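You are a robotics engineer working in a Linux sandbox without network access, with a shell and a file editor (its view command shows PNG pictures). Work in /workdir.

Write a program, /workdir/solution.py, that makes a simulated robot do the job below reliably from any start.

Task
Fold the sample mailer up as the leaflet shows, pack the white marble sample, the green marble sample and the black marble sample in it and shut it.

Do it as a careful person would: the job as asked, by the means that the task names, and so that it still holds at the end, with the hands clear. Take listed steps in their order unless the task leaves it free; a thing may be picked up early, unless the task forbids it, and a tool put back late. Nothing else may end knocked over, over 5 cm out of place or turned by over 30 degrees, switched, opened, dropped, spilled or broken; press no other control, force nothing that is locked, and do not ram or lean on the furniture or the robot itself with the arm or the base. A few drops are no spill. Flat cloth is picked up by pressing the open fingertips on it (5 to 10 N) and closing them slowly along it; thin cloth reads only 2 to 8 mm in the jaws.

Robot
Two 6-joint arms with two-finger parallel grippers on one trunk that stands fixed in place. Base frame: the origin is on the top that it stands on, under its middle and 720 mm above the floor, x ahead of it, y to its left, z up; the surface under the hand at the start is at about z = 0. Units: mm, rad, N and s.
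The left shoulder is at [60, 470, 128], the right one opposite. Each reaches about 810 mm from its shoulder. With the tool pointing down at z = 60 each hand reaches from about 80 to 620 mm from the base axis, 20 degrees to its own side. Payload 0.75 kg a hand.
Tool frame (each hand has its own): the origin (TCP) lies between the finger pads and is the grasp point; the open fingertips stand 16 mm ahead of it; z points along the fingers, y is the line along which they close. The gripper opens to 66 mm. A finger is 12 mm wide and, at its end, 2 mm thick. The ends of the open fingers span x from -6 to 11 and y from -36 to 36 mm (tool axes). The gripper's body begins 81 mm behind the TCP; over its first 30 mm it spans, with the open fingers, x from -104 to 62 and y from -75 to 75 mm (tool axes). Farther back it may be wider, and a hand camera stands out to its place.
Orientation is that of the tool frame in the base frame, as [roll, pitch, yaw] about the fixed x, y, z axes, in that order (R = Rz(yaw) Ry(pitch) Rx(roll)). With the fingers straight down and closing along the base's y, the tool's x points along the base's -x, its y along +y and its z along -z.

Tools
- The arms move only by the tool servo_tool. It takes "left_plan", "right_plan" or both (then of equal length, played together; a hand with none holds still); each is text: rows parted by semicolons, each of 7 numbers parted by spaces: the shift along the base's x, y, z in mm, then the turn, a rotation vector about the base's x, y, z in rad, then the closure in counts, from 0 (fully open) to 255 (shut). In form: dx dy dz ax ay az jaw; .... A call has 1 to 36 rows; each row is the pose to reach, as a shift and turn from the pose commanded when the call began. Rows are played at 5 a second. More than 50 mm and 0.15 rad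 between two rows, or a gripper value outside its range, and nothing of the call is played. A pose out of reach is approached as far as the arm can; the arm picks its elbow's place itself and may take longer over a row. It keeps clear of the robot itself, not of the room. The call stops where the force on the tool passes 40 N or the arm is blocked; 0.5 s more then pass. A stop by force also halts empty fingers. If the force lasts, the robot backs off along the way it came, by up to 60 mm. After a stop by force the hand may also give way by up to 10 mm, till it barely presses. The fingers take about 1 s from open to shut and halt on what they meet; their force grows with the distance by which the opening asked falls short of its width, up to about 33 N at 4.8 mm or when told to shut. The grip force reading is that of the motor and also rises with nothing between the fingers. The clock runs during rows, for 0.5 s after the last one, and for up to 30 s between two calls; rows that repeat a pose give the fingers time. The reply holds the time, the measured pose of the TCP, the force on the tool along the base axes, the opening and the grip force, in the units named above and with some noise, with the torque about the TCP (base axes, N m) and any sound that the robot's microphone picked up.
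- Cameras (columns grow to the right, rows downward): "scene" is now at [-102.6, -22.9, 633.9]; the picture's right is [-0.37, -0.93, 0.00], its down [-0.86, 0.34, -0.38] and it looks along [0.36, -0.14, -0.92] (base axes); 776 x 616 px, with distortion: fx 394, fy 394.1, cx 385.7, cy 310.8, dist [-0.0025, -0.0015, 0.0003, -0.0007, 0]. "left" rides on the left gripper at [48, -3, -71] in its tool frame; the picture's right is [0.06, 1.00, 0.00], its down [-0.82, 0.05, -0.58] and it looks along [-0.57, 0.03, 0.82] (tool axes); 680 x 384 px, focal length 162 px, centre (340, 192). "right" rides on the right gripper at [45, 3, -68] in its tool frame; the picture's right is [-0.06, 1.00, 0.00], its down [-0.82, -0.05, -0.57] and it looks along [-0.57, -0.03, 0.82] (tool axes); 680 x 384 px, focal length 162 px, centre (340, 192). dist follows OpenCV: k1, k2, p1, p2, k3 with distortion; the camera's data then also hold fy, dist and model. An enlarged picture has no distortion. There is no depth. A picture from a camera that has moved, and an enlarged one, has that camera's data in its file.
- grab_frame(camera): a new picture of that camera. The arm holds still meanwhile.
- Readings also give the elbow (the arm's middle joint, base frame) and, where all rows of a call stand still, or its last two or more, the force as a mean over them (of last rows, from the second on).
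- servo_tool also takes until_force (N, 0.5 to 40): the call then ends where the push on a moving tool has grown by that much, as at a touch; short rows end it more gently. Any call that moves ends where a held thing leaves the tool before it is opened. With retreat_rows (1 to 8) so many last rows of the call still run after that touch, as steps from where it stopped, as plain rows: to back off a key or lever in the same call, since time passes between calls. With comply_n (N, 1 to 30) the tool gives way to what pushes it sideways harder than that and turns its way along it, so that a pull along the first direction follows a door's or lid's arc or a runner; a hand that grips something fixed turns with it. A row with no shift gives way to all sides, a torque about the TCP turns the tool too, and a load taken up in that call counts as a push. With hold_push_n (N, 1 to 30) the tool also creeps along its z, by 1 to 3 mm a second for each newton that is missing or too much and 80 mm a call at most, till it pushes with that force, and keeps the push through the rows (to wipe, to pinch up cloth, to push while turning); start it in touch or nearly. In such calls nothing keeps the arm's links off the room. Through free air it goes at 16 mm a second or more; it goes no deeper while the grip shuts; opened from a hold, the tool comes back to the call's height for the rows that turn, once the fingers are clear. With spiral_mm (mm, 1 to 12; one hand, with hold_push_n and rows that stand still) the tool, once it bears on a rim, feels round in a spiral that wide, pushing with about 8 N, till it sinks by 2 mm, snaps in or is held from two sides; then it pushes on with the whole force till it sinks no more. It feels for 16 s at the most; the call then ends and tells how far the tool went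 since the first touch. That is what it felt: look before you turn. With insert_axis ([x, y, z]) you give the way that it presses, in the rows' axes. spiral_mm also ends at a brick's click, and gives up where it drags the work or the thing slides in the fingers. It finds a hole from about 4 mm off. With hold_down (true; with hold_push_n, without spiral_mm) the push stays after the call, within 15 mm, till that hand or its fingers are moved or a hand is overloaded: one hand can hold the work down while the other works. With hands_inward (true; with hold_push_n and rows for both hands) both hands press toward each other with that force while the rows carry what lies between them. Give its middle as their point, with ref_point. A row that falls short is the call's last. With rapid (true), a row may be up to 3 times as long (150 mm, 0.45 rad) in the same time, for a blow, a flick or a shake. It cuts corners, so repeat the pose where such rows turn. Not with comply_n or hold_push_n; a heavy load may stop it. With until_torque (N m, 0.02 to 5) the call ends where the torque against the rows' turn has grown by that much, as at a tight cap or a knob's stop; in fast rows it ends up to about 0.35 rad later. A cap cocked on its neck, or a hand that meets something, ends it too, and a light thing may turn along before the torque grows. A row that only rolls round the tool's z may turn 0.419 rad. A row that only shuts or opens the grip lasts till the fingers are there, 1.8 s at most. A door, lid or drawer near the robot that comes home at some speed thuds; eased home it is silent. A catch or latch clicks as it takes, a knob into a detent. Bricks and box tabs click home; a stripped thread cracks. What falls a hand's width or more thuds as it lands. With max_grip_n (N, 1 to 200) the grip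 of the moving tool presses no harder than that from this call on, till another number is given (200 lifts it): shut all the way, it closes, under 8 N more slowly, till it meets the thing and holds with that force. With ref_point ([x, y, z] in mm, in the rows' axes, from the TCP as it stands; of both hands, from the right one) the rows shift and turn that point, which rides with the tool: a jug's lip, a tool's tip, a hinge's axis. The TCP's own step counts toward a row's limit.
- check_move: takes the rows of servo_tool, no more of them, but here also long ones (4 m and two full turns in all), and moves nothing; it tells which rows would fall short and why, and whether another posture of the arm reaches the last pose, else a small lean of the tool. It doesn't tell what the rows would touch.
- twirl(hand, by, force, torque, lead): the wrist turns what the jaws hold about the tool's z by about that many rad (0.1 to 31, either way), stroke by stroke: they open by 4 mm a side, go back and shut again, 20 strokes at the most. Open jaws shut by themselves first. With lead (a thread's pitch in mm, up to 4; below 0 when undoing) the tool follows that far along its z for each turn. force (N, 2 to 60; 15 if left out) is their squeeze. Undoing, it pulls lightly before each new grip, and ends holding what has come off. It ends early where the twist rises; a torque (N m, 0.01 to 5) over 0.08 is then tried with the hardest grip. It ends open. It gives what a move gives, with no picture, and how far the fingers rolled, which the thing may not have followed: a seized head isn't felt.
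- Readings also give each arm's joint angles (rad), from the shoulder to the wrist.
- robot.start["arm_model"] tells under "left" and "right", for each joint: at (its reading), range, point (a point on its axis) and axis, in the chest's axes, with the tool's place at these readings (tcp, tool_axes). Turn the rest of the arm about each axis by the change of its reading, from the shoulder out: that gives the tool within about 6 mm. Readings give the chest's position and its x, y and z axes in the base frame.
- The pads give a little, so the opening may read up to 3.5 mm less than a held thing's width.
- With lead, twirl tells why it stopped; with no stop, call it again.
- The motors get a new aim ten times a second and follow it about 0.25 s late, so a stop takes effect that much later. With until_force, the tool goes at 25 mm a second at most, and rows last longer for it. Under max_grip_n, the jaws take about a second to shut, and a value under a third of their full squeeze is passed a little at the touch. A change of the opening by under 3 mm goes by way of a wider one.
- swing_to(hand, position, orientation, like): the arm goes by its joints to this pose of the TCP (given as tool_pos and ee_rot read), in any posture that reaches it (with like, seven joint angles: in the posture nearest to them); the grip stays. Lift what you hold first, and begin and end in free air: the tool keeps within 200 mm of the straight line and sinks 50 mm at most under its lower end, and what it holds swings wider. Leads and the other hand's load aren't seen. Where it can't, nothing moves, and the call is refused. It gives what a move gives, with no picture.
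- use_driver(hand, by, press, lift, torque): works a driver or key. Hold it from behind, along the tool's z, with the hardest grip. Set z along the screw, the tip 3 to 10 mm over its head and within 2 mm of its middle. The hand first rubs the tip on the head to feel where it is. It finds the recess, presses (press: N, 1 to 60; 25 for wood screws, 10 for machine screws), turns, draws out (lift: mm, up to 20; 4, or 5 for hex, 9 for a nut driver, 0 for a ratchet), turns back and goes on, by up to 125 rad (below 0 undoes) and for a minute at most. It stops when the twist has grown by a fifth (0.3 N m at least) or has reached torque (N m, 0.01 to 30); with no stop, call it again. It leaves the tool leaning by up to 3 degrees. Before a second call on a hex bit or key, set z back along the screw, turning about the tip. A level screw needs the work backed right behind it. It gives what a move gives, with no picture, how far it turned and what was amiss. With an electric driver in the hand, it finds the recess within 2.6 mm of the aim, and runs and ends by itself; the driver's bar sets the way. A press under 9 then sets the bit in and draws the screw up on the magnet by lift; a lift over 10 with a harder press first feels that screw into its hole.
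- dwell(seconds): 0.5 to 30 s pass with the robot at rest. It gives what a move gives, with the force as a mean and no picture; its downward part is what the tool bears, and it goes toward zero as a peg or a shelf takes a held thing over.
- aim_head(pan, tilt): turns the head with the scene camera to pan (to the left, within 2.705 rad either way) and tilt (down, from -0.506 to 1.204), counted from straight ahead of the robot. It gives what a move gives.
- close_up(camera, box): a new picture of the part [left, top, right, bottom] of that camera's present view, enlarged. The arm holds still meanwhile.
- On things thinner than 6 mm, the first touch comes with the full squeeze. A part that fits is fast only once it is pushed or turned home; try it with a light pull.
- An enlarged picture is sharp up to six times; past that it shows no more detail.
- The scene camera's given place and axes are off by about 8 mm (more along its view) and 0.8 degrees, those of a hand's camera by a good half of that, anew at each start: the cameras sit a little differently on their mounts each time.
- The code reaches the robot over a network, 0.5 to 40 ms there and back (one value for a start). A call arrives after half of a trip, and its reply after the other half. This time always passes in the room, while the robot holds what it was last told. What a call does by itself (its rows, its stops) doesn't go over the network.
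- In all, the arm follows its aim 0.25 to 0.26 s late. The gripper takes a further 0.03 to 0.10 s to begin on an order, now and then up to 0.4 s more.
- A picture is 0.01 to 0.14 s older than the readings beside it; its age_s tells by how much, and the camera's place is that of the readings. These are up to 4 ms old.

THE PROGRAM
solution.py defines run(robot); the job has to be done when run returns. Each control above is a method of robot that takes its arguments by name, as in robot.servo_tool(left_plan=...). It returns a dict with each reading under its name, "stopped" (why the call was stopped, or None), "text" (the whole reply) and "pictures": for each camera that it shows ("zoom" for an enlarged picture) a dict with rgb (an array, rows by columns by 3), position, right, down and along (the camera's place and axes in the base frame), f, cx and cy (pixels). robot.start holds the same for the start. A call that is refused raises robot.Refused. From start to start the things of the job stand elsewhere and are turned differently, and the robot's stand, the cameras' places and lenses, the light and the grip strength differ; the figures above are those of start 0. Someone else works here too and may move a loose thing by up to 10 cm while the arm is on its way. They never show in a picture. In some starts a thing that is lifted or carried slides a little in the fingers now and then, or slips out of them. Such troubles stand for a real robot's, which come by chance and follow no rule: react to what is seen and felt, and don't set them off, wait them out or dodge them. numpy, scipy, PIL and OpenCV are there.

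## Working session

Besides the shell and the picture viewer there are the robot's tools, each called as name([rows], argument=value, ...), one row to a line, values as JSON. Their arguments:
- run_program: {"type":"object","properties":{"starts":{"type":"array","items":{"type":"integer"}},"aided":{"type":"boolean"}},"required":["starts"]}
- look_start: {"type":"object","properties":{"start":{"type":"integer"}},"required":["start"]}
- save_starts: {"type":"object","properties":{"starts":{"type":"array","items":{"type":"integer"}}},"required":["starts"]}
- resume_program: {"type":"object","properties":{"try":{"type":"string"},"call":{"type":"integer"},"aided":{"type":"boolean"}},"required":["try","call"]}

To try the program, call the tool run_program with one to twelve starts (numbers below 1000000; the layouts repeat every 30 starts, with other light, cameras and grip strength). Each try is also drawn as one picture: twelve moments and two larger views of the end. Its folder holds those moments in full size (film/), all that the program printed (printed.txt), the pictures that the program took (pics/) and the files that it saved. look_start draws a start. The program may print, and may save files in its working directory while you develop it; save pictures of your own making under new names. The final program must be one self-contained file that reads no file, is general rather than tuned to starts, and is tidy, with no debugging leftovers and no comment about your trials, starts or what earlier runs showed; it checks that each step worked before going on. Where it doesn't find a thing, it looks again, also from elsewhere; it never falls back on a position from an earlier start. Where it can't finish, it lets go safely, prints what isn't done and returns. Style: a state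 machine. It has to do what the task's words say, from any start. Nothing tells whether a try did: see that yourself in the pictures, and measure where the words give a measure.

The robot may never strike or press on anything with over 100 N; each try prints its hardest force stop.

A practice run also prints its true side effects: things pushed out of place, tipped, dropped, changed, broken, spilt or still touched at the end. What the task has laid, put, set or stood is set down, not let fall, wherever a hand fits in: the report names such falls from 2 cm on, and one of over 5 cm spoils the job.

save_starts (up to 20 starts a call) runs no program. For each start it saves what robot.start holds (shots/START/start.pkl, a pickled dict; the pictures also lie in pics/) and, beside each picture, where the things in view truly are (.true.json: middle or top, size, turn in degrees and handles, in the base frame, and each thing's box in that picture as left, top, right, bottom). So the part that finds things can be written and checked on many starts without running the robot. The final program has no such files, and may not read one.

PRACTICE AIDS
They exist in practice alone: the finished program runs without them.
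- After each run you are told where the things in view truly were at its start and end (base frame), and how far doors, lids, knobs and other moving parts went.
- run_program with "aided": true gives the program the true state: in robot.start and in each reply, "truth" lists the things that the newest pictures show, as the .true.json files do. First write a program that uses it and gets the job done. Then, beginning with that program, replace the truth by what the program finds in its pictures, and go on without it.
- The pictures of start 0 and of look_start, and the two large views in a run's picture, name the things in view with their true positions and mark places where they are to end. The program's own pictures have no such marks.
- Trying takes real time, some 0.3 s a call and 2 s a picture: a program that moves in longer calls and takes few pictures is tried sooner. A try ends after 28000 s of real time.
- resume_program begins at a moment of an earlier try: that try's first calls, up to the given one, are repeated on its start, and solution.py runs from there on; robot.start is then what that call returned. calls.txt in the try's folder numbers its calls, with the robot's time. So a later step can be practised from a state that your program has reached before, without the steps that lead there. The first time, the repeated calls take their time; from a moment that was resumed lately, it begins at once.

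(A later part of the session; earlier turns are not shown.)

```bash
cd /workdir; wc -l src/*.py; cat src/e_room.py
```

```text
  415 src/a_base.py
  114 src/b_shape.py
  137 src/c_cameras.py
  225 src/d_seeing.py
  115 src/e_room.py
  170 src/f_moves.py
  774 src/g_job.py
 1950 total


# ---------------------------------------------------------------- room on the table

POLE, MOUNT = 30., 190.
HAND_CORNERS = np.array([(x, y, -97) for x in (-30, 30) for y in (-75, -35, 0, 35, 75)]
                        + [(x, y, -100) for x in (-104, -70, 62) for y in (-25, 25)] + [(0, 0, -WRIST_BEHIND)], float)
GRIPS = np.array([(u, side * v, 0) for side in (1, -1) for u, v in (
    (0, 182), (0, 117), (-30, 55), (30, 55), (40, 0), (85, 60), (-85, 60), (150, 50), (195, 50), (178, 100),
    (250, 40), (85, 112), (-85, 112))], float)


def lattice(low_u, high_u, low_v, high_v):
    return [(u, v, 0) for u in np.linspace(low_u, high_u, 2 + (high_u - low_u) // 25)
            for v in np.linspace(low_v, high_v, 2 + (high_v - low_v) // 25)]


BLANK_RIM = slab(rim(OUTLINE, 20, 5)[0], 0)[::2]
ROOM_FOR_WALLS = np.vstack([BLANK_RIM, lattice(280, 420, 0, 60)])
ROOM_FOR_SIDES = np.array(lattice(-60, 60, -215, 215) + lattice(-60, 0, 215, 350) + lattice(60, 160, -200, 130))


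class Room:
    """How far each place on the table is from the things that have no part in the job."""

    def __init__(self, chart, solids, arms):
        self.low, self.scale = chart.low, chart.scale
        own = cv2.dilate(chart.cover(solids), np.ones((9, 9))) > 0
        for arm in arms.values():
            own |= np.linalg.norm(chart.places[..., :2] - arm.points[0][:2], axis=2) < MOUNT
        x, y = chart.places[..., 0], chart.places[..., 1]
        own |= (x < -25) | (y < -480) | (x < 70) & (y < 170)
        taken = ((chart.greyness() > 0) | (chart.card() > 0) | ~chart.seen) & ~own
        taken = cv2.morphologyEx(taken.astype(np.uint8), cv2.MORPH_OPEN, np.ones((3, 3)))
        taken = cv2.morphologyEx(taken, cv2.MORPH_CLOSE, np.ones((5, 5)))
        outside, inside = (cv2.distanceTransform(mask, cv2.DIST_L2, 5) for mask in (1 - taken, taken))
        self.distance = (outside - inside) * chart.scale

    def clearance(self, points):
        cells = np.round((points[..., :2] - self.low) / self.scale).astype(int)
        cells = np.clip(cells, 0, np.array(self.distance.shape[::-1]) - 1)
        return self.distance[cells[..., 1], cells[..., 0]]

    def crowding(self, points, margin=12):
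        """By how much the points come nearer to other things than the margin."""
        return max(0., margin - float(self.clearance(points).min()))

    def place_for(self, points, wish, shifts):
        """The place near the wished one at which the points are clear of other things."""
        steps = [vec(x, y, yaw) for x in shifts[0] for y in shifts[1] for yaw in shifts[2]]
        return wish.moved(min(steps, key=lambda step: 8 * self.crowding(wish.moved(step).world(points))
                              + norm(step * (1, 1, 3))))

    def parking(self):
        """Three free places for the samples, side by side and left of where the mailer is folded."""
        spots = [Frame(x, 266, 90) for x in (-8, 52, 112)]
        return [self.place_for(SAMPLE * (1, 1.6, 0), spot, ([0], range(-16, 25, 8), [0])) for spot in spots]

    def middle(self, others):
        """A free place between the arms, away from the other places given."""
        spots = [Frame(x, y) for x in range(200, 301, 25) for y in range(-10, 91, 25)]
        return max(spots, key=lambda spot: min(110, self.clearance(spot.origin),
                                               *(norm(spot.origin - other.origin) for other in others))
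                   - .1 * norm(spot.origin - (230, 40, 0)))

    def strain(self, arm, pose):
        """0 for a pose that the arm takes with ease; more near its joints' ends, the robot's pole or other things."""
        joints = arm.posture(pose)
        at, axes, _ = arm.forward(joints + arm.joint_error)
        miss = norm(at + arm.shift + TIP_AHEAD * axes[:, 2] - pose.at)
        spare = min((joints - arm.range[:, 0]).min(), (arm.range[:, 1] - joints).min())
        stretch = norm((pose.at - WRIST_BEHIND * pose.axes[:, 2] - arm.points[0])[:2])
        corners = pose.at + HAND_CORNERS @ pose.axes.T
        from_pole = np.linalg.norm(corners[:, :2], axis=1).min() - POLE
        return (10 * max(0, miss - 2) + 150 * max(0, .3 - spare) + max(0, stretch - 550) + max(0, 35 - from_pole)
                + .25 * self.crowding(corners, 0))

    def way_for_blank(self, arms, start, goal):
        """The next place to slide the blank to: the goal, or one from which it gets there past other things."""
        def cost(stops):
            legs = list(zip(stops, stops[1:]))
            if not all(grips_for(arms, *leg) for leg in legs):
                return np.inf
            swept = np.array([frame.world(BLANK_RIM) for leg in legs for frame in between(*leg, 8)[1:]])
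            turned_alone = sum(abs(a.step_to(b)[2]) for a, b in legs if len(grips_for(arms, a, b)) < 2)
            length = sum(60 + norm(a.step_to(b) * (1, 1, 2)) for a, b in legs)
            return 10 * self.crowding(swept) + 5 * turned_alone + length

        ways = [[start, goal]] + [[start, Frame(x, y, start.yaw + share * start.step_to(goal)[2]), goal]
                                  for x in range(60, 261, 40) for y in range(-170, 1, 40) for share in (0, .35, .7)
                                  if not start.near(Frame(x, y), 35) or share]
        return min(ways, key=cost)[1]


def between(start, goal, steps):
    return [start.moved(share * start.step_to(goal)) for share in np.linspace(0, 1, steps + 1)]


def grips_for(arms, start, goal):
    """Where on the flat blank each hand should press to slide it: two hands if they can, else the right one."""
    ways = np.array([frame.world(GRIPS) for frame in between(start, goal, 4)])[..., :2]
    usable = {}
    for hand, arm in arms.items():
        shoulder = arm.points[0][:2]
        reach = np.linalg.norm(ways - shoulder, axis=-1)
        nearest = np.clip((shoulder - ways) @ shoulder / reach ** 2, 0, 1)[..., None] * (ways - shoulder) + shoulder
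        usable[hand] = np.flatnonzero(((reach > 230) & (reach < 570) & (np.linalg.norm(nearest, axis=-1) > 105)
                                       & (np.linalg.norm(ways, axis=-1) > 135) & (ways[..., 0] > -30)).all(0))
    lefts, rights = (ways[..., 1][:, usable[hand]] for hand in HANDS)
    apart = (lefts[:, :, None] - rights[:, None, :]).min(0)
    if (apart > 190).any():
        left, right = np.unravel_index(np.where(apart > 190, np.abs(apart - 260), np.inf).argmin(), apart.shape)
        return {'left': GRIPS[usable['left'][left]], 'right': GRIPS[usable['right'][right]]}
    central = [grip for grip in GRIPS[usable['right']] if norm(grip - (40, 0, 0)) < 130]
    return {'right': min(central, key=lambda grip: norm(grip - (40, 0, 0)))} if central else {}
```

```bash
cd /workdir; cat src/g_job.py | sed -n 1,420p
```

```text
# ---------------------------------------------------------------- the job

COLOURS = ('white', 'green', 'black')
PLACES_IN_MAILER = (-27, 27, 0)
EARS = [hand + end for hand in HANDS for end in (' front ear', ' back ear')]
WINGS = [hand + ' wing' for hand in HANDS]
SWINGS = {'front': (0, 88), 'back': (0, 96), 'lid': (-20, 96), 'tuck': (-8, 100), 'ear': (-24, 96), 'wing': (0, 108),
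          'outer': (0, 92), 'top': (0, 92), 'inner': (0, 100)}
SIGHTS = [((40, 110, 90), 0, -90, -90), ((30, 20, 70), 5, -10, -90), ((-20, 30, 70), 40, 0, -90),
          ((85, 60, 70), 35, 30, -150), ((35, 30, 90), 30, -90, -90), ((10, 20, 70), 35, -130, -30),
          ((70, 20, 70), 40, -180, -90), ((110, 10, 90), 10, -150, 0), ((50, 130, 60), 40, -30, -90)]


def all_but(samples, colour):
    return [frame for name, frame in samples.items() if name != colour]


class Job:
    """The state machine. Each state looks whether its step is done; if not, it works at it and is entered again."""

    def __init__(self, robot):
        self.body = Body(robot)
        self.arms, self.eyes = self.body.arms, Eyes(self.body)
        self.mailer = self.room = self.wall_place = self.side_place = self.carried = None
        self.calibrated, self.worked, self.clicked = set(), set(), set()
        self.spots, self.packed, self.packing, self.filled, self.lid_down = [], [], None, 0., False
        self.states = [(self.survey, 3, 'finding the mailer and the samples'),
                       (self.clear_table, 18, 'making room for the mailer'),
                       (self.fetch_blank, 9, 'sliding the blank between the arms'),
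                       (self.calibrate_arms, 4, 'calibrating the arms'),
                       (self.find_room, 3, 'choosing where to fold'),
                       (self.fetch_blank, 5, 'sliding the blank to that place'),
                       (self.front_wall, 9, 'raising the front wall'),
                       (self.back_wall, 7, 'raising the back wall'),
                       (self.turn_mailer, 5, 'turning the mailer square'),
                       (self.ears, 6, 'folding the ears in'),
                       (self.side_walls, 7, 'rolling and locking the side walls'),
                       (self.pack, 12, 'packing the samples'),
                       (self.close_up_samples, 4, 'pushing the samples together'),
                       (self.tuck_flap, 3, 'bending the tuck flap'),
                       (self.lid, 7, 'shutting the lid')]

    def run(self):
        for index, (state, tries, _) in enumerate(self.states):
            trouble = 'it did not take'
            for _ in range(tries + 1):
                try:
                    if state():
                        break
                except Failed as failure:
                    trouble = failure
                    self.let_go()
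            else:
                self.let_go()
                print('Not done: %s (%s).' % ('; '.join(step[2] for step in self.states[index:]), trouble))
                return
        print('The mailer is folded, packed and shut.')

    # ------------------------------------------------------------ helpers

    def move(self, **manner):
        self.body.move(self.mailer.frame, **manner)

    def travel(self, height, **poses):
        self.body.travel(self.mailer.frame, height, **poses)

    def here(self, hand):
        return self.mailer.frame.local(self.arms[hand].goal.at)

    def go_home(self, *hands, height=120):
        self.body.travel(height=height, exact=False, **{hand: HOME[hand] for hand in hands or HANDS})

    def let_go(self):
        """Put back what is carried, open the fingers and take the hands away."""
        for hand, arm in self.arms.items():
            steps = [lambda: self.body.move(linger=2, squeeze=200, **{hand: Pose(arm.at, gap=min(OPEN, arm.gap + 18))}),
                     lambda: self.body.draw_back(hand, 60),
                     lambda: self.body.move(**{hand: Pose((*arm.at[:2], max(arm.at[2], 130)))}),
                     lambda: self.go_home(hand, height=160), lambda: self.body.swing(hand, HOME[hand])]
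            if self.carried and self.carried[0] == hand:
                steps.insert(0, lambda: self.set_down(*self.carried, 95))
            for step in steps if norm(arm.at - HOME[hand].at) > 30 else []:
                try:
                    step()
                except Failed:
                    continue
        self.carried = None

    def look(self, *creases):
        """Find the mailer and the angles of the named creases, and return all its angles."""
        creases = {name: SWINGS[name.split()[-1]] for name in creases}
        mailer = self.mailer
        for pan in (0, *Eyes.PANS):
            around = mailer.frame.world(block(-150, 290, -235, 235))
            mailer, bare = fit_mailer(self.eyes.close_chart(np.vstack([around, *mailer.solids()]), 1.25, pan),
                                      mailer, creases, 4)
            if bare < 1500:
                self.mailer = mailer
                return mailer.angles
            mailer = search_mailer(self.eyes.overview(pan), self.mailer, range(-180, 180, 6))
        raise Failed('the mailer is not to be seen')

    def look_by_hand(self, hand, creases):
        """Measure creases that do not show from above with a hand's camera, from where that hand is."""
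        around = self.mailer.frame.world(block(-260, 260, -520, 160) * (1, SIDE[hand], 1))
        self.mailer.angles = fit_mailer(self.eyes.hand_chart(hand, around, 2), self.mailer, creases)[0].angles

    def expect(self, angles):
        self.mailer.angles.update(angles)

    def check_pinch(self, hand, what):
        if not 1 < self.arms[hand].gap < 6:
            raise Failed('the %s hand has no hold on the %s' % (hand, what))

    def hold_down(self, hand, u, v, axes, force, height=70):
        """Press the mailer to the table with the shut fingertips."""
        self.travel(height, **{hand: Pose((u, v, CARD + 12), axes, SHUT)})
        self.move(step=5, **{hand: Pose((u, v, CARD + 3))})
        self.body.touch_down(hand)
        self.body.press(hand, force)

    def release(self, hand):
        """Leave a hold made by hold_down."""
        self.body.lift(6, hand)
        self.body.draw_back(hand, 30)

    def slide(self, goal, grips, axes):
        """Slide the mailer to the goal under shut fingertips."""
        start = self.mailer.frame
        self.travel(70, **{hand: Pose(grip + 18 * UP, axes(hand, start), SHUT) for hand, grip in grips.items()})
        self.body.touch_down(*grips)
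        steps = 1 + int(max(norm(goal.world(grip) - start.world(grip)) for grip in grips.values()) / 35)
        for frame in between(start, goal, steps)[1:]:
            self.mailer.frame = frame
            self.body.rub(9, **{hand: Pose(frame.world(grip), frame.axes @ axes(hand, frame))
                                for hand, grip in grips.items()})
        self.body.lift(20, *grips)

    # ------------------------------------------------------------ samples

    def look_closely(self, hand, colour, frame, within):
        """Where the hand's camera finds the sample that should lie at the frame."""
        chart = self.eyes.hand_chart(hand, frame.world(block(-85, 85, -85, 85)), 1.5)
        for fit, found, seen in find_samples(chart, 5, 0 if hand in self.calibrated else 6):
            seen = Frame(seen.x, seen.y, frame.yaw + wrap(seen.yaw - frame.yaw, 180))
            if fit > (.62 if found == colour else .8) and seen.near(frame, within, 20):
                return seen
        raise Failed('the %s sample is not where it was seen' % colour)

    def pick(self, hand, colour, frame, grip, others):
        """Take up a sample, looking at it twice on the way down."""
        body, arm = self.body, self.arms[hand]
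        around = Pose(grip.at, grip.axes, opening_for(frame, others))
        body.travel(frame, 70, exact=False, **{hand: short_of(around, 58)})
        seen = self.look_closely(hand, colour, frame, 50)
        if hand not in self.calibrated and not seen.near(frame, 12):
            self.go_home(hand)
            if self.eyes.samples([colour])[colour].near(frame, 5):
                arm.adopt(frame.origin - seen.origin)
            raise Failed('the cameras do not agree on the %s sample' % colour)
        body.move(seen, step=12, **{hand: above(grip, 26)})
        frame = self.look_closely(hand, colour, seen, 12)
        body.move(frame, **{hand: above(grip, 22)})
        body.settle(hand, within=2)
        body.move(frame, step=6, **{hand: above(grip, 2)})
        body.touch_down(hand)
        body.lift(4, hand)
        body.move(linger=5, **{hand: Pose(gap=SHUT)})
        if not 29 < arm.gap < 38:
            raise Failed('the fingers missed the %s sample' % colour)
        self.carried = hand, frame, grip

    def check_hold(self, hand):
        if self.arms[hand].gap < 25:
            self.carried = None
            raise Failed('the sample slipped out of the fingers')

    def set_down(self, hand, frame, grip, height, gap=50):
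        """Carry the sample over the height to the frame, set it down by touch and open the fingers."""
        self.check_hold(hand)
        self.body.travel(frame, height, exact=False, **{hand: above(grip, height - grip.at[2])})
        self.check_hold(hand)
        self.body.move(frame, step=14, **{hand: above(grip, 12)})
        self.body.settle(hand)
        self.check_hold(hand)
        self.body.touch_down(hand)
        self.body.move(linger=3, **{hand: [Pose(self.arms[hand].at), Pose(gap=gap)]})
        self.carried = None
        self.body.move(step=14, **{hand: Pose(self.arms[hand].goal.at + 24 * UP)})

    def parked(self, frame):
        return any(frame.near(spot, 35) and abs(wrap(frame.yaw - spot.yaw, 180)) < 25 for spot in self.spots)

    def strain(self, hand, frame, grip):
        pose = grip.after(HOME[hand], frame)
        return max(self.room.strain(self.arms[hand], each) for each in (pose, short_of(pose, 58)))

    def park(self, colour, samples):
        """Move a sample to a free parking spot or, if the left hand cannot do that, into the left hand's reach."""
        others = all_but(samples, colour)
        spot = max(self.spots, key=lambda each: min([45] + [norm(each.origin - other.origin) for other in others]))
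        choices = []
        for hand in HANDS:
            for frame in (samples[colour], samples[colour].moved((0, 0, 180))):
                for pitch in (7, -7, 20, -20, 32, -32):
                    clear_of_mount = pitch > -10
                    to_spot = hand == 'left' and clear_of_mount and self.strain(hand, spot, sample_grip(pitch)) < 10
                    choices += [(self.strain(hand, frame, sample_grip(pitch, bank)) + .3 * abs(pitch - 3)
                                 + .8 * abs(bank) + 14 * (not to_spot), hand, frame, pitch, bank, to_spot)
                                for bank in (0, 9, -9)]
        _, hand, frame, pitch, bank, to_spot = min(choices, key=lambda choice: choice[0])
        self.pick(hand, colour, frame, sample_grip(pitch, bank), others)
        grip, middle = sample_grip(pitch), self.room.middle(others)
        if to_spot:
            self.body.travel(Frame(190, 170, spot.yaw), 42, exact=False, **{hand: above(grip, 37)})
        else:
            spot = min((middle.moved((0, 0, frame.yaw + yaw)) for yaw in range(-60, 61, 20)),
                       key=lambda each: self.strain(hand, each, grip) + .1 * abs(each.yaw - frame.yaw))
        self.set_down(hand, spot, grip, 42)
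        self.go_home(hand)

    # ------------------------------------------------------------ states

    def survey(self):
        for hand in HANDS:
            self.body.swing(hand, HOME[hand])
        chart = self.eyes.overview()
        self.mailer = fit_mailer(chart, search_mailer(chart, Mailer(Frame()), range(-180, 180, 6)), {})[0]
        self.mailer.frame = self.eyes.level(self.mailer.frame) or self.mailer.frame
        self.look()
        self.find_room()
        self.spots = self.room.parking()
        return True

    def find_room(self):
        """Chart what else is on the table, and choose the places for the folding."""
        chart = self.eyes.overview()
        to_move = [frame.world(SAMPLE) for frame in self.eyes.samples(COLOURS).values() if not self.parked(frame)]
        self.room = Room(chart, self.mailer.solids() + to_move, self.arms)
        self.wall_place = self.room.place_for(ROOM_FOR_WALLS, Frame(200, 0, 38),
                                              (range(-16, 17, 8), range(-48, 9, 8), (-4, 0, 4)))
        self.side_place = self.room.place_for(ROOM_FOR_SIDES, Frame(215, 0, 0),
                                              (range(-20, 21, 5), range(-30, 21, 10), [0]))
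        return True

    def clear_table(self):
        samples = self.eyes.samples(COLOURS)
        waiting = [colour for colour in COLOURS if not self.parked(samples[colour])]
        if waiting:
            self.park(max(waiting, key=lambda colour: (opening_for(samples[colour], all_but(samples, colour)),
                                                       samples[colour].y)), samples)
        return not waiting

    def fetch_blank(self):
        self.look()
        if self.mailer.frame.near(self.wall_place, 10, 4):
            return True
        goal = self.room.way_for_blank(self.arms, self.mailer.frame, self.wall_place)
        grips = grips_for(self.arms, self.mailer.frame, goal)
        if not grips:
            raise Failed('the blank is out of reach')
        self.slide(goal, grips, lambda hand, frame: frame.axes.T @ DOWN)
        self.go_home(*grips, height=60)

    def calibrate_arms(self):
        """Show each hand's camera the flat blank from several poses, and learn the arm's errors from that."""
        self.look()
        blank = self.eyes.level(self.mailer.frame)
        if not blank:
            raise Failed('the edges of the blank are not to be seen')
        for hand in [hand for hand in HANDS if hand not in self.calibrated]:
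            arm, sightings, miss = self.arms[hand], [], np.inf
            for at, lean, roll, toward in SIGHTS:
                pose = Pose(beside(hand, *at), from_side(hand, lean, roll, toward), OPEN)
                self.body.move(step=45, turn_step=7, linger=1,
                               **{hand: self.body.route(hand, Frame(blank.x, blank.y), pose, 0)})
                picture = self.body.picture(hand)
                view, agree = place_camera(hand_view(arm, picture), blank)
                if agree > 70:
                    sightings.append(sighting(arm, View(picture), view))
                    miss = calibrate(arm, sightings)
                    arm.goal = Pose(arm.at, arm.axes, OPEN)
            self.go_home(hand, height=90)
            if len(sightings) < 6 or miss > 1.5:
                raise Failed('the %s camera\'s views of the blank do not agree' % hand)
            self.calibrated.add(hand)
        common = np.mean([arm.shift for arm in self.arms.values()], 0) * (1, 1, 0)
        for part in (self.eyes, *self.arms.values()):
            part.adopt(-common)
        self.mailer.frame = blank.moved(-common)
        return True

    def front_wall(self):
        """Pry the front wall up, then bend it well past upright so that it springs back to about upright."""
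        angle = self.look('front')['front']
        if angle > 55 and 'front' in self.worked:
            return True
        self.hold_down('left', 0 if angle < 22 else 20, -50, leaning(35, 205), 15 if angle < 22 else 12)
        wall = Crease(-WALL_U, -55, 0)
        if angle < 22:
            lever = Lever(self.body, self.mailer.frame, 'right', wall, leaning(56, 0))
            lever.pry_up(-FRONT_U - WALL_U, 10, 44, 78)
            lever.follow([(44, 60), (44, 40), (75, 35)], step=12)
            self.expect({'front': 44})
        else:
            lever = Lever(self.body, self.mailer.frame, 'right', wall, leaning(40, 0), SHUT, 0)
            self.travel(70, right=lever.pose(80, 12))
            lever.follow([(46, 12)] + [(44, a) for a in sweep(12, 140, 13)], step=12)
            lever.follow([(44, 157, 0, 2)], step=3)
            self.body.wait(5)
            lever.follow([(44, a) for a in sweep(159, 45, 8)] + [(80, 35)], step=12)
            self.worked.add('front')
            self.expect({'front': 88})
        self.release('left')
        self.go_home()

    def back_wall(self):
        """Lift the back wall by the tuck flap, then bend it well past upright from behind."""
        angle = self.look('back')['back']
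        if angle > 68:
            return True
        if not self.mailer.frame.near(self.wall_place, 40, 12):
            return self.slide_by_sides(self.wall_place)
        if angle < 35:
            self.lift_back_wall()
        else:
            self.bend_back_wall()
        self.go_home()

    def lift_back_wall(self):
        wall, tuck = Crease(WALL_U, 30, 180), Crease(TUCK_U, 30, 180)
        self.hold_down('right', 160, 5, leaning(30, 60, 180), 16, 90)
        lever = Lever(self.body, self.mailer.frame, 'left', tuck, leaning(56, 180))
        lever.pry_up(TUCK[0][0] - TUCK_U, 11, 28, 30)
        lever.gap = SHUT
        lever.follow([(28, 30)], step=8, linger=3)
        self.check_pinch('left', 'tuck flap')
        radius = norm((self.mailer.frame.local(self.arms['left'].at) - lever.offset - tuck.at)[::2]) + 3

        def lifting(a):
            bend = np.clip(a, 34, 102)
            return Pose(wall.point(TUCK_U - WALL_U, a) + radius * tuck.along(max(bend, a)) + lever.offset,
                        leaning(90 - bend, 180), SHUT, wall.facing(a))

        self.release('right')
        self.hold_down('right', -12, -138, leaning(38, 90, 180), 20, 90)
        self.move(step=12, left=[lifting(a) for a in sweep(0, 110, 8)])
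        self.body.wait(2)
        self.move(step=12, left=[lifting(a) for a in sweep(110, 60, 6)])
        self.move(linger=2, left=Pose(gap=40))
        self.body.draw_back('left', 45)
        self.move(left=Pose((230, 170, 190)))
        self.expect({'back': 52})
        self.release('right')

    def bend_back_wall(self):
        wall = Crease(WALL_U, 0, 180)

        def pushing(a, force=0):
            return Pose(wall.point(46, a, -2), leaning(np.interp(a, (70, 125), (66, 30)), 180), SHUT,
                        force * wall.facing(a))

        self.hold_down('right', -12, -138, leaning(38, 90, 180), 20, 90)
        self.travel(170, left=Pose((260, 0, 150), leaning(50, 180), SHUT))
        self.move(left=[Pose((225, 0, 45), leaning(66, 180)), Pose((110, 0, 45))])
        self.move(step=10, linger=1, left=[pushing(a) for a in range(55, 131, 15)] + [pushing(140, 3), pushing(148, 8)])
        self.body.wait(5)
        self.move(step=10, left=[pushing(a) for a in range(140, 64, -15)] + [Pose((150, 0, 50))])
        self.expect({'back': 82})
        self.release('right')
        self.move(left=[Pose((190, 30, 70)), Pose((170, 200, 100), leaning(30, 180))])

    def slide_by_sides(self, goal):
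        """Slide the mailer by its two side flaps."""
        grips = {hand: beside(hand, -15, 182, 0) for hand in HANDS}
        self.slide(goal, grips, lambda hand, frame: from_side(hand, 10, 0))
        self.go_home()

    def turn_mailer(self):
        self.look('back', *EARS)
        if self.mailer.frame.near(self.side_place, 8, 3):
            return True
        self.slide_by_sides(self.side_place)

    def ears(self):
        """Bend the ears of one side far in, while the other hand holds the base down."""
        angles = self.look('back', *EARS)
        flat = [name for name in EARS if angles[name] < 60]
        if not flat:
            return True
        if not self.mailer.frame.near(self.side_place, 25, 8):
            return self.slide_by_sides(self.side_place)
        hand = flat[0].split()[0]
        holder, axes = OTHER[hand], from_side(OTHER[hand], 16, 180)
        self.travel(85, **{holder: Pose(beside(holder, -13, 190, 85), axes, SHUT)})
        self.hold_down(holder, -13, SIDE[holder] * 25, axes, 14, 85)
        for name, end, first in ((hand + ' front ear', -1, -30), (hand + ' back ear', 1, -20)):
            if name in flat:
                self.bend_ear(hand, end, min(first, angles[name]))
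                self.expect({name: 78})
                if end < 0:
                    self.move(**{hand: Pose(beside(hand, 0, 160, 190), from_side(hand, 48, 145))})
                    self.look_by_hand(hand, {name: (-80, 96)})
        self.move(**{holder: [Pose(self.here(holder) + beside(holder, 0, v, z))
                              for v, z in ((0, 0), (0, 15), (25, 45), (55, 75), (190, 80))]})
        self.go_home()

    def bend_ear(self, hand, end, angle):
        """Come in past the tip of an ear that stands at the angle, and sweep it round its crease."""
        start, last = ear_pose(hand, end, angle), 141 - end
        start.at[0] = end * (WALL_U + 19 - 56 * sin(angle))
        self.travel(70, **{hand: Pose(start.at + beside(hand, 0, 35, 0), start.axes, SHUT)})
        self.move(step=12, **{hand: start})
        if norm(self.arms[hand].at - self.arms[hand].goal.at) > 9:
            raise Failed('the %s hand ran into an ear' % hand)
        self.move(step=10, **{hand: [ear_pose(hand, end, a, 1) for a in np.linspace(angle, last, 14)]})
        self.body.wait(5)
        self.move(step=12, **{hand: [ear_pose(hand, end, a) for a in sweep(last, 60, 5)]
```

```bash
cd /workdir; cat src/g_job.py | sed -n 420,780p
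```

```text
        self.move(step=12, **{hand: [ear_pose(hand, end, a) for a in sweep(last, 60, 5)]
                              + [Pose(ear_pose(hand, end, 60).at + beside(hand, 0, 45, 30))]})

    def side_walls(self):
        """Raise a side wall, roll it over the ears and press its tabs into their slots."""
        panels = [hand + part for hand in HANDS if hand not in self.clicked for part in (' outer', ' top', ' inner')]
        angles = self.look('back', *panels, *(hand + ' outer' for hand in self.clicked))
        self.clicked = {hand for hand in self.clicked if angles[hand + ' outer'] > 75}
        if len(self.clicked) == 2:
            return True
        hand = 'left' if 'right' in self.clicked else 'right'
        holder, flat = OTHER[hand], angles[hand + ' outer'] < 25
        curled = not flat and angles[hand + ' top'] + angles[hand + ' inner'] > 70
        if self.recentre():
            return False
        if flat or self.clicked:
            self.grip_front_wall(holder)
        if flat:
            self.raise_side(hand)
        if self.clicked:
            self.roll_side(hand, curled)
            self.lock_side(hand)
        elif not flat:
            self.grip_tuck_flap(holder, angles['back'])
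            self.roll_side(hand, curled)
            self.free_tuck_flap(holder)
            self.grip_front_wall(holder)
            self.lock_side(hand)
        self.free_front_wall(holder)
        self.go_home()

    def recentre(self):
        """If the mailer has strayed from its place, draw it back by its front wall. Returns whether it had."""
        if self.mailer.frame.near(self.side_place, 25, 8):
            return False
        hand = min(HANDS, key=lambda each: self.strain(each, self.mailer.frame, front_wall_pose(each)))
        self.grip_front_wall(hand)
        self.mailer.frame = self.side_place
        self.move(step=10, turn_step=2, linger=1, **{hand: front_wall_pose(hand)})
        self.free_front_wall(hand)
        self.go_home(hand)
        return True

    def grip_front_wall(self, hand):
        around = front_wall_pose(hand, -5, 40)
        self.travel(90, **{hand: short_of(around, 50)})
        self.move(step=12, **{hand: around})
        self.move(step=3, linger=3, **{hand: [front_wall_pose(hand, 0, 12), Pose(gap=SHUT)]})
        self.check_pinch(hand, 'front wall')

    def free_front_wall(self, hand):
        self.move(step=2, linger=1, **{hand: [front_wall_pose(hand)]
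                                       + [front_wall_pose(hand, 1.5, gap) for gap in (0, 6, 10, 15, 22, 36)]})
        self.body.draw_back(hand, 55)

    def grip_tuck_flap(self, hand, angle):
        """Take the top of the leaning back wall and lid and pull them upright, again if the mailer slides along."""
        wall = Crease(WALL_U, SIDE[hand] * 48, 180)

        def pose(a, gap, force=0, aside=0):
            return Pose(wall.point(TUCK_U - WALL_U + 22, a) + beside(hand, 0, aside, 0),
                        rot_y(90 - a) @ from_side(hand, 30, 90), gap, -force * wall.along(a))

        self.travel(150, **{hand: pose(angle, 60, aside=110)})
        self.move(step=15, **{hand: pose(angle, 60)})
        self.move(linger=3, **{hand: [pose(angle, gap) for gap in (45, 30, 20, 10, 0)]})
        self.check_pinch(hand, 'tuck flap')
        self.move(**{hand: pose(angle, SHUT, 6)})
        self.expect({'back': 86})
        for _ in range(4):
            before = self.mailer.frame
            self.move(step=5, linger=1, **{hand: pose(90, SHUT, 8)})
            self.look('back', OTHER[hand] + ' outer')
            if self.mailer.frame.near(before, 5):
                break

    def free_tuck_flap(self, hand):
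        self.move(linger=1, **{hand: [Pose(gap=gap) for gap in (0, 6, 10, 15, 22, 36, 50)]})
        self.move(**{hand: [Pose(self.here(hand) + beside(hand, u, 110, z)) for u, z in ((0, 0), (-80, -60))]})

    def raise_side(self, hand):
        """Tip the mailer a little by its front wall, slip a finger under the side flap and raise that."""
        holder, length = OTHER[hand], EDGE_V - WALL_V
        lever = Lever(self.body, self.mailer.frame, hand, Crease(-30, SIDE[hand] * WALL_V, -90 * SIDE[hand]),
                      from_side(hand, 56, 0), brace=0)
        level = Pose(self.here(holder), from_side(holder, 16, 90))
        pivot, tilt = beside(holder, 0, WALL_V, 0), rot_x(6 * SIDE[hand])
        self.travel(60, **{hand: lever.pose(length + 14, 4)})
        self.move(turn_step=2, linger=1, **{holder: Pose(pivot + tilt @ (level.at - pivot), tilt @ level.axes)})
        lever.follow([(length - 18, 4)], step=8)
        self.move(turn_step=3, **{holder: level})
        self.body.press(holder, 12)
        lever.follow([(np.interp(a, (4, 32), (length - 18, 64)), a, 0, 1) for a in sweep(4, 88, 12)], step=8)
        self.body.wait(3)
        lever.follow([(64, a) for a in (70, 55, 40, 30)] + [(length + 20, 28)], step=14)
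        self.expect({hand + ' outer': 44})

    def roll_side(self, hand, curled):
        """Push the raised side upright and roll its inner half over the ears. It may be curled from a former try."""
        crease = Crease(0, WALL_V, -90)
        if curled:
            way = [straddle(hand, *crease.point(radius, a, -3)[1:] + OPEN * vec(-cos(27), sin(27)), 27, OPEN)
                   for a, radius in ((36, 80), (42, 54), (55, 52), (65, 50), (78, 46), (88, 42))]
            self.travel(90, **{hand: way[0]})
            self.move(step=8, **{hand: way})
        else:
            stages = ((15, 140, SHUT), (18, 120, SHUT), (35, 115, SHUT), (50, 110, 20), (65, 106, 45),
                      (80, 106, OPEN), (90, 106, OPEN))
            self.travel(70, **{hand: straddle(hand, 235, 70, 20, SHUT)})
            self.move(step=14, **{hand: [straddle(hand, *crease.point(radius, a, -3)[1:], 22, gap)
                                         for a, radius, gap in stages]})
        self.move(step=8, **{hand: [rolling_pose(hand, a) for a in range(100 if curled else 10, 131, 10)]})

    def lock_side(self, hand):
        """Pinch the rolled wall together and stroke its inner half down until its tabs click home."""
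        def pinch(z, gap, force=0):
            return Pose(beside(hand, -15, 85, z), from_side(hand, 0, 180), gap, -force * UP)

        self.move(step=8, **{hand: [rolling_pose(hand, a) for a in sweep(130, 160, 8)]})
        self.body.heard = ''
        for _ in range(10):
            self.move(step=2, linger=5, squeeze=18, **{hand: pinch(20, SHUT)})
            self.move(linger=1, **{hand: pinch(20, 16)})
            self.move(linger=4, squeeze=7, **{hand: pinch(20, SHUT)})
            self.move(step=2, linger=1, **{hand: [pinch(19, SHUT, 6), pinch(16, SHUT, 10)]})
            self.move(linger=3, **{hand: pinch(18, 20)})
            if 'click' in self.body.heard:
                self.clicked.add(hand)
                break
            if self.arms[hand].unsure:
                self.arms[hand].reckon_told()
        self.move(linger=1, squeeze=200, **{hand: pinch(18, 32)})
        self.move(**{hand: pinch(80, 32)})
        self.expect({hand + ' outer': 90, hand + ' top': 82, hand + ' inner': 98, 'front': 88,
                     hand + ' front ear': 90, hand + ' back ear': 90})

    def marble_between(self, low_v, high_v, low_u=-48, high_u=48):
        """How many square millimetres of marble show in a strip of the mailer."""
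        return self.eyes.grey_area(self.mailer.frame.world(block(low_u, high_u, low_v, high_v) + (CARD + 16) * UP))

    def pack(self):
        """Lay two samples in, push them apart, and lay the third between them."""
        self.look('back')
        filled = self.marble_between(-76, 76)
        if self.packing and filled > self.filled + 900:
            self.packed.append(self.packing)
        self.packing, self.filled = None, filled
        waiting = [colour for colour in COLOURS if colour not in self.packed]
        if not waiting:
            return True
        if self.recentre():
            return False
        samples, colour = self.eyes.samples(waiting), waiting[0]
        if not self.parked(samples[colour]):
            return self.park(colour, samples)
        frame, grip = samples[colour], sample_grip()
        frame = Frame(frame.x, frame.y, 90 + wrap(frame.yaw - 90, 180))
        self.pick('left', colour, frame, grip, all_but(samples, colour))
        self.packing = colour
        self.body.travel(frame, 42, exact=False, left=Pose((-80, 0, 42), grip.axes))
        self.check_hold('left')
        self.travel(42, exact=False, left=Pose((-10, 160, 42), grip.axes))
        place = Frame(*self.mailer.frame.world((3, PLACES_IN_MAILER[len(self.packed)], 0))[:2], self.mailer.frame.yaw)
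        self.set_down('left', place, above(grip, CARD), 82, 41)
        if len(self.packed) == 1:
            self.move(linger=3, left=Pose((1, 0, 30), gap=SHUT))
            self.move(step=8, linger=2, left=[Pose((2, 0, 9))] + [Pose(gap=gap) for gap in (15, 25, 35, 43, 50)])
            self.move(linger=1, left=Pose(gap=42))
        self.move(left=Pose(self.here('left') * (0, 1, 0) + (-8, 0, 90)))
        self.go_home('left')

    def close_up_samples(self):
        """Push the outer samples to the middle one, so that the lid's wings find room beside them."""
        self.look('back')
        if 'samples' in self.worked and max(self.marble_between(62, 77), self.marble_between(-77, -62)) < 200:
            return True
        for side, v in (1, 60), (-1, 56):
            stages = (0, 73, 26), (0, 73, 14), (0, v, 14), (0, v + 1, 30)
            self.travel(85, left=nudging_pose(side, -10, 66, 40))
            self.move(step=5, left=[nudging_pose(side, *stage) for stage in stages])
            self.move(left=nudging_pose(side, -10, 50, 85))
        self.worked.add('samples')
        self.go_home('left')

    def at_lid(self, pose):
        """A pose at the upright lid, carried over to the lid as it leans."""
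        back, lid = self.mailer.angles['back'], self.mailer.angles['lid']
        hinge, lean = vec(LID_AT, 0, RIM_Z), rot_y(90 - back - lid)
        return Pose(hinge + (RIM_Z * cos(back), 0, 0) + lean @ (pose.at - hinge), lean @ pose.axes, pose.gap)

    def grip_wing(self, hand, angle):
        """Pinch a wing, and set the lid upright by it."""
        around = self.at_lid(wing_pose(hand, angle, 44))
        self.travel(170, **{hand: short_of(around, 50)})
        self.move(step=12, **{hand: around})
        self.move(step=2, linger=4, **{hand: wing_pose(hand, angle, SHUT)})
        self.check_pinch(hand, 'wing')
        self.expect({'back': 90, 'lid': 0})

    def free_wing(self, hand, angle):
        self.move(linger=3, **{hand: wing_pose(hand, angle, 24)})
        self.body.draw_back(hand, 60)

    def pinch_flap(self, pose, aside):
        self.travel(190, left=Pose(pose.at + (0, aside, 0), pose.axes, 50))
        self.move(step=15, left=pose)
        self.move(linger=4, left=Pose(gap=SHUT))
        self.check_pinch('left', 'tuck flap')

    def bend_flap(self, first, last, lean):
        """Bend the pinched tuck flap of the upright lid, and let it go where it comes to rest."""
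        self.move(step=6, left=[flap_pose(0, a, lean) for a in sweep(first, last, 10)])
        self.move(left=[flap_pose(0, a, lean) for a in sweep(last, 60, 3)])
        self.move(linger=3, left=Pose(gap=24))
        self.move(left=Pose(self.here('left') + (0, 95, 0)))
        self.expect({'lid': 0, 'tuck': 47})

    def tuck_flap(self):
        """Break the tuck flap's crease while the other hand holds the lid by a wing."""
        angles = self.look('lid', 'tuck', *WINGS)
        if angles['tuck'] > 33:
            return True
        if self.recentre():
            return False
        wing, tuck = max(angles['right wing'], 0), max(angles['tuck'] - 5, 0)
        self.grip_wing('right', wing)
        self.pinch_flap(flap_pose(0, tuck, 80), 85)
        self.bend_flap(tuck, 105, 80)
        self.free_wing('right', wing)
        self.go_home(height=170)

    def lid(self):
        """Fold the wings in, bring the lid down with its tuck flap inside the front wall, and press it home."""
        covered = 'lid' in self.worked and self.marble_between(-76, 76) < 4000
        if self.mailer.angles['lid'] > 35 and not covered:
            self.expect({'lid': 15, 'tuck': 47})
        angles = self.look('lid', 'tuck', *WINGS)
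        if covered or angles['lid'] > 35:
            angles = self.look_from_side()
        lowered = angles['back'] + angles['lid'] - 90
        outside = {hand: angles[hand + ' wing'] for hand in ('right', 'left') if angles[hand + ' wing'] < 55}
        if lowered > 63 and outside:
            raise Failed('a wing is outside the mailer')
        if lowered > 73 and self.lid_down:
            return True
        if lowered > (55 if angles['tuck'] > 75 else 63) and not outside:
            self.travel(130, right=pressing_pose(100))
            self.press_lid()
        elif lowered > 35:
            self.reopen_lid(lowered, angles['tuck'])
        elif lowered > 12 or not self.recentre():
            self.fold_wings(outside)
            self.lower_lid()
            self.press_lid()

    def reopen_lid(self, lid, tuck):
        """Raise a lid that stands ajar by its tuck flap, and bend it back so far that it stays upright."""
        self.pinch_flap(flap_pose(lid, tuck, 100), 40)
        self.move(step=6, left=[flap_pose(a, tuck, 100) for a in (*sweep(lid, -38, 12), *sweep(-38, 0, 5))])
        self.bend_flap(tuck, 88, 100)
        self.go_home('left', height=170)

    def fold_wings(self, outside):
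        """Fold both wings in, first bending those that stand out at the given angles. The left hand keeps the lid."""
        for hand in ('right', 'left'):
            if hand in outside:
                self.grip_wing(hand, outside[hand])
            else:
                self.fold_wing_flat(hand)
        if outside:
            self.move(**{hand: [wing_pose(hand, a, SHUT) for a in sweep(outside[hand], 55, 4)] for hand in outside})
        for hand in outside:
            self.move(**{hand: [wing_pose(hand, a, SHUT) for a in (*sweep(55, 104, 4), *sweep(104, 55, 4))]})
        for hand in outside:
            self.free_wing(hand, 55)
            self.fold_wing_flat(hand)
        self.free_lid('right')

    def fold_wing_flat(self, hand):
        """Slide the open fingers over the lid's edge, so that they fold its wing nearly flat against it."""
        self.travel(135, **{hand: self.at_lid(fork_pose(hand, 50, 135, 40))})
        self.move(step=8, **{hand: self.at_lid(fork_pose(hand, 50, 45, 40))})
        self.move(step=2, linger=5, **{hand: fork_pose(hand, 53, 45, 12)})
        self.expect({'back': 90, 'lid': 0, hand + ' wing': 94})

    def free_lid(self, hand):
        """Open the fingers only as they draw back, lest the wing's edge wedge against them."""
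        self.move(step=3, **{hand: [fork_pose(hand, *stage) for stage in ((51, 47, 26), (50, 56, 30), (48, 66, 44))]})
        self.move(step=10, **{hand: fork_pose(hand, 48, 135, 44)})

    def lower_lid(self):
        """Catch the lid and its tuck flap between the right hand's fingers and steer the flap into the mailer.

        A lid that has been down before resists too little to keep the mailer from sliding: the left hand backs it.
        """
        def follow(*stages):
            self.move(step=6, right=[closing_pose(*stage) for stage in stages])

        def lower(first, last):
            follow(*((a, np.interp(a, (36, 56, 63, 73), (104, 110, 111, 108)), np.interp(a, (63, 73), (38, 32)))
                     for a in sweep(first, last, (last - first) // 7 + 2)))

        self.travel(215, right=above(closing_pose(0, 42, 32, 16), 12))
        follow((0, 42, 32, 16), (0, 65, 34, 8), (0, 85, 36, 4), (0, 100, 38, 2))
        self.free_lid('left')
        backed = 'lid' in self.worked
        self.worked.add('lid')
        if backed:
            self.move(left=Pose((130, 135, 118)))
            self.travel(0, left=short_of(backing_pose(), 40))
            self.move(step=5, left=backing_pose())
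        else:
            self.go_home('left', height=135)
        lower(0, 48)
        self.check_lowered(48)
        lower(48, 73)
        if backed:
            self.body.draw_back('left', 80)
            self.go_home('left')
        lean = closing_lean(73)
        on_lid = self.here('right') + self.arms['right'].goal.gap / 2 * vec(cos(lean), 0, sin(lean))
        self.move(step=5, right=Pose(on_lid - (OPEN / 2, 0, 3), pressing_pose(0).axes, OPEN))

    def press_lid(self):
        """Press the lid home with one fingertip, and feel whether it goes down to the rim."""
        self.lid_down = False
        self.move(step=5, right=[pressing_pose(68, 3), pressing_pose(62, 5)])
        self.body.wait(8)
        self.lid_down = self.arms['right'].at[2] < RIM_Z + 5
        self.move(step=4, right=pressing_pose(85))
        self.move(right=Pose((-53, -60, 150)))
        self.expect({'lid': 180 - self.mailer.angles['back'], 'tuck': 88})
        self.go_home('right', height=150)

    def check_lowered(self, lid):
        """See that the lid has come down so far over the samples, with its wings between the side walls."""
        if self.marble_between(15, 60, 4, 22) > 300:
            raise Failed('the lid has slipped from the fingers')
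        self.expect({'lid': lid, 'tuck': 106})
        place, angles = self.mailer.frame, self.look(*WINGS)
        if min(angles[wing] for wing in WINGS) < 55:
            raise Failed('a wing has caught on its side wall')
        if self.mailer.frame.near(place, 8, 3):
            self.mailer.frame = place

    def look_from_side(self):
        """Measure a lowered lid with the left hand's camera; from above, shut and ajar look alike."""
        self.travel(170, left=Pose((0, 170, 170), from_side('left', 60, 90), OPEN))
        self.look_by_hand('left', {'lid': (32, 100), 'tuck': (16, 100)})
        self.go_home('left', height=170)
        return self.mailer.angles


def run(robot):
    Job(robot).run()
```

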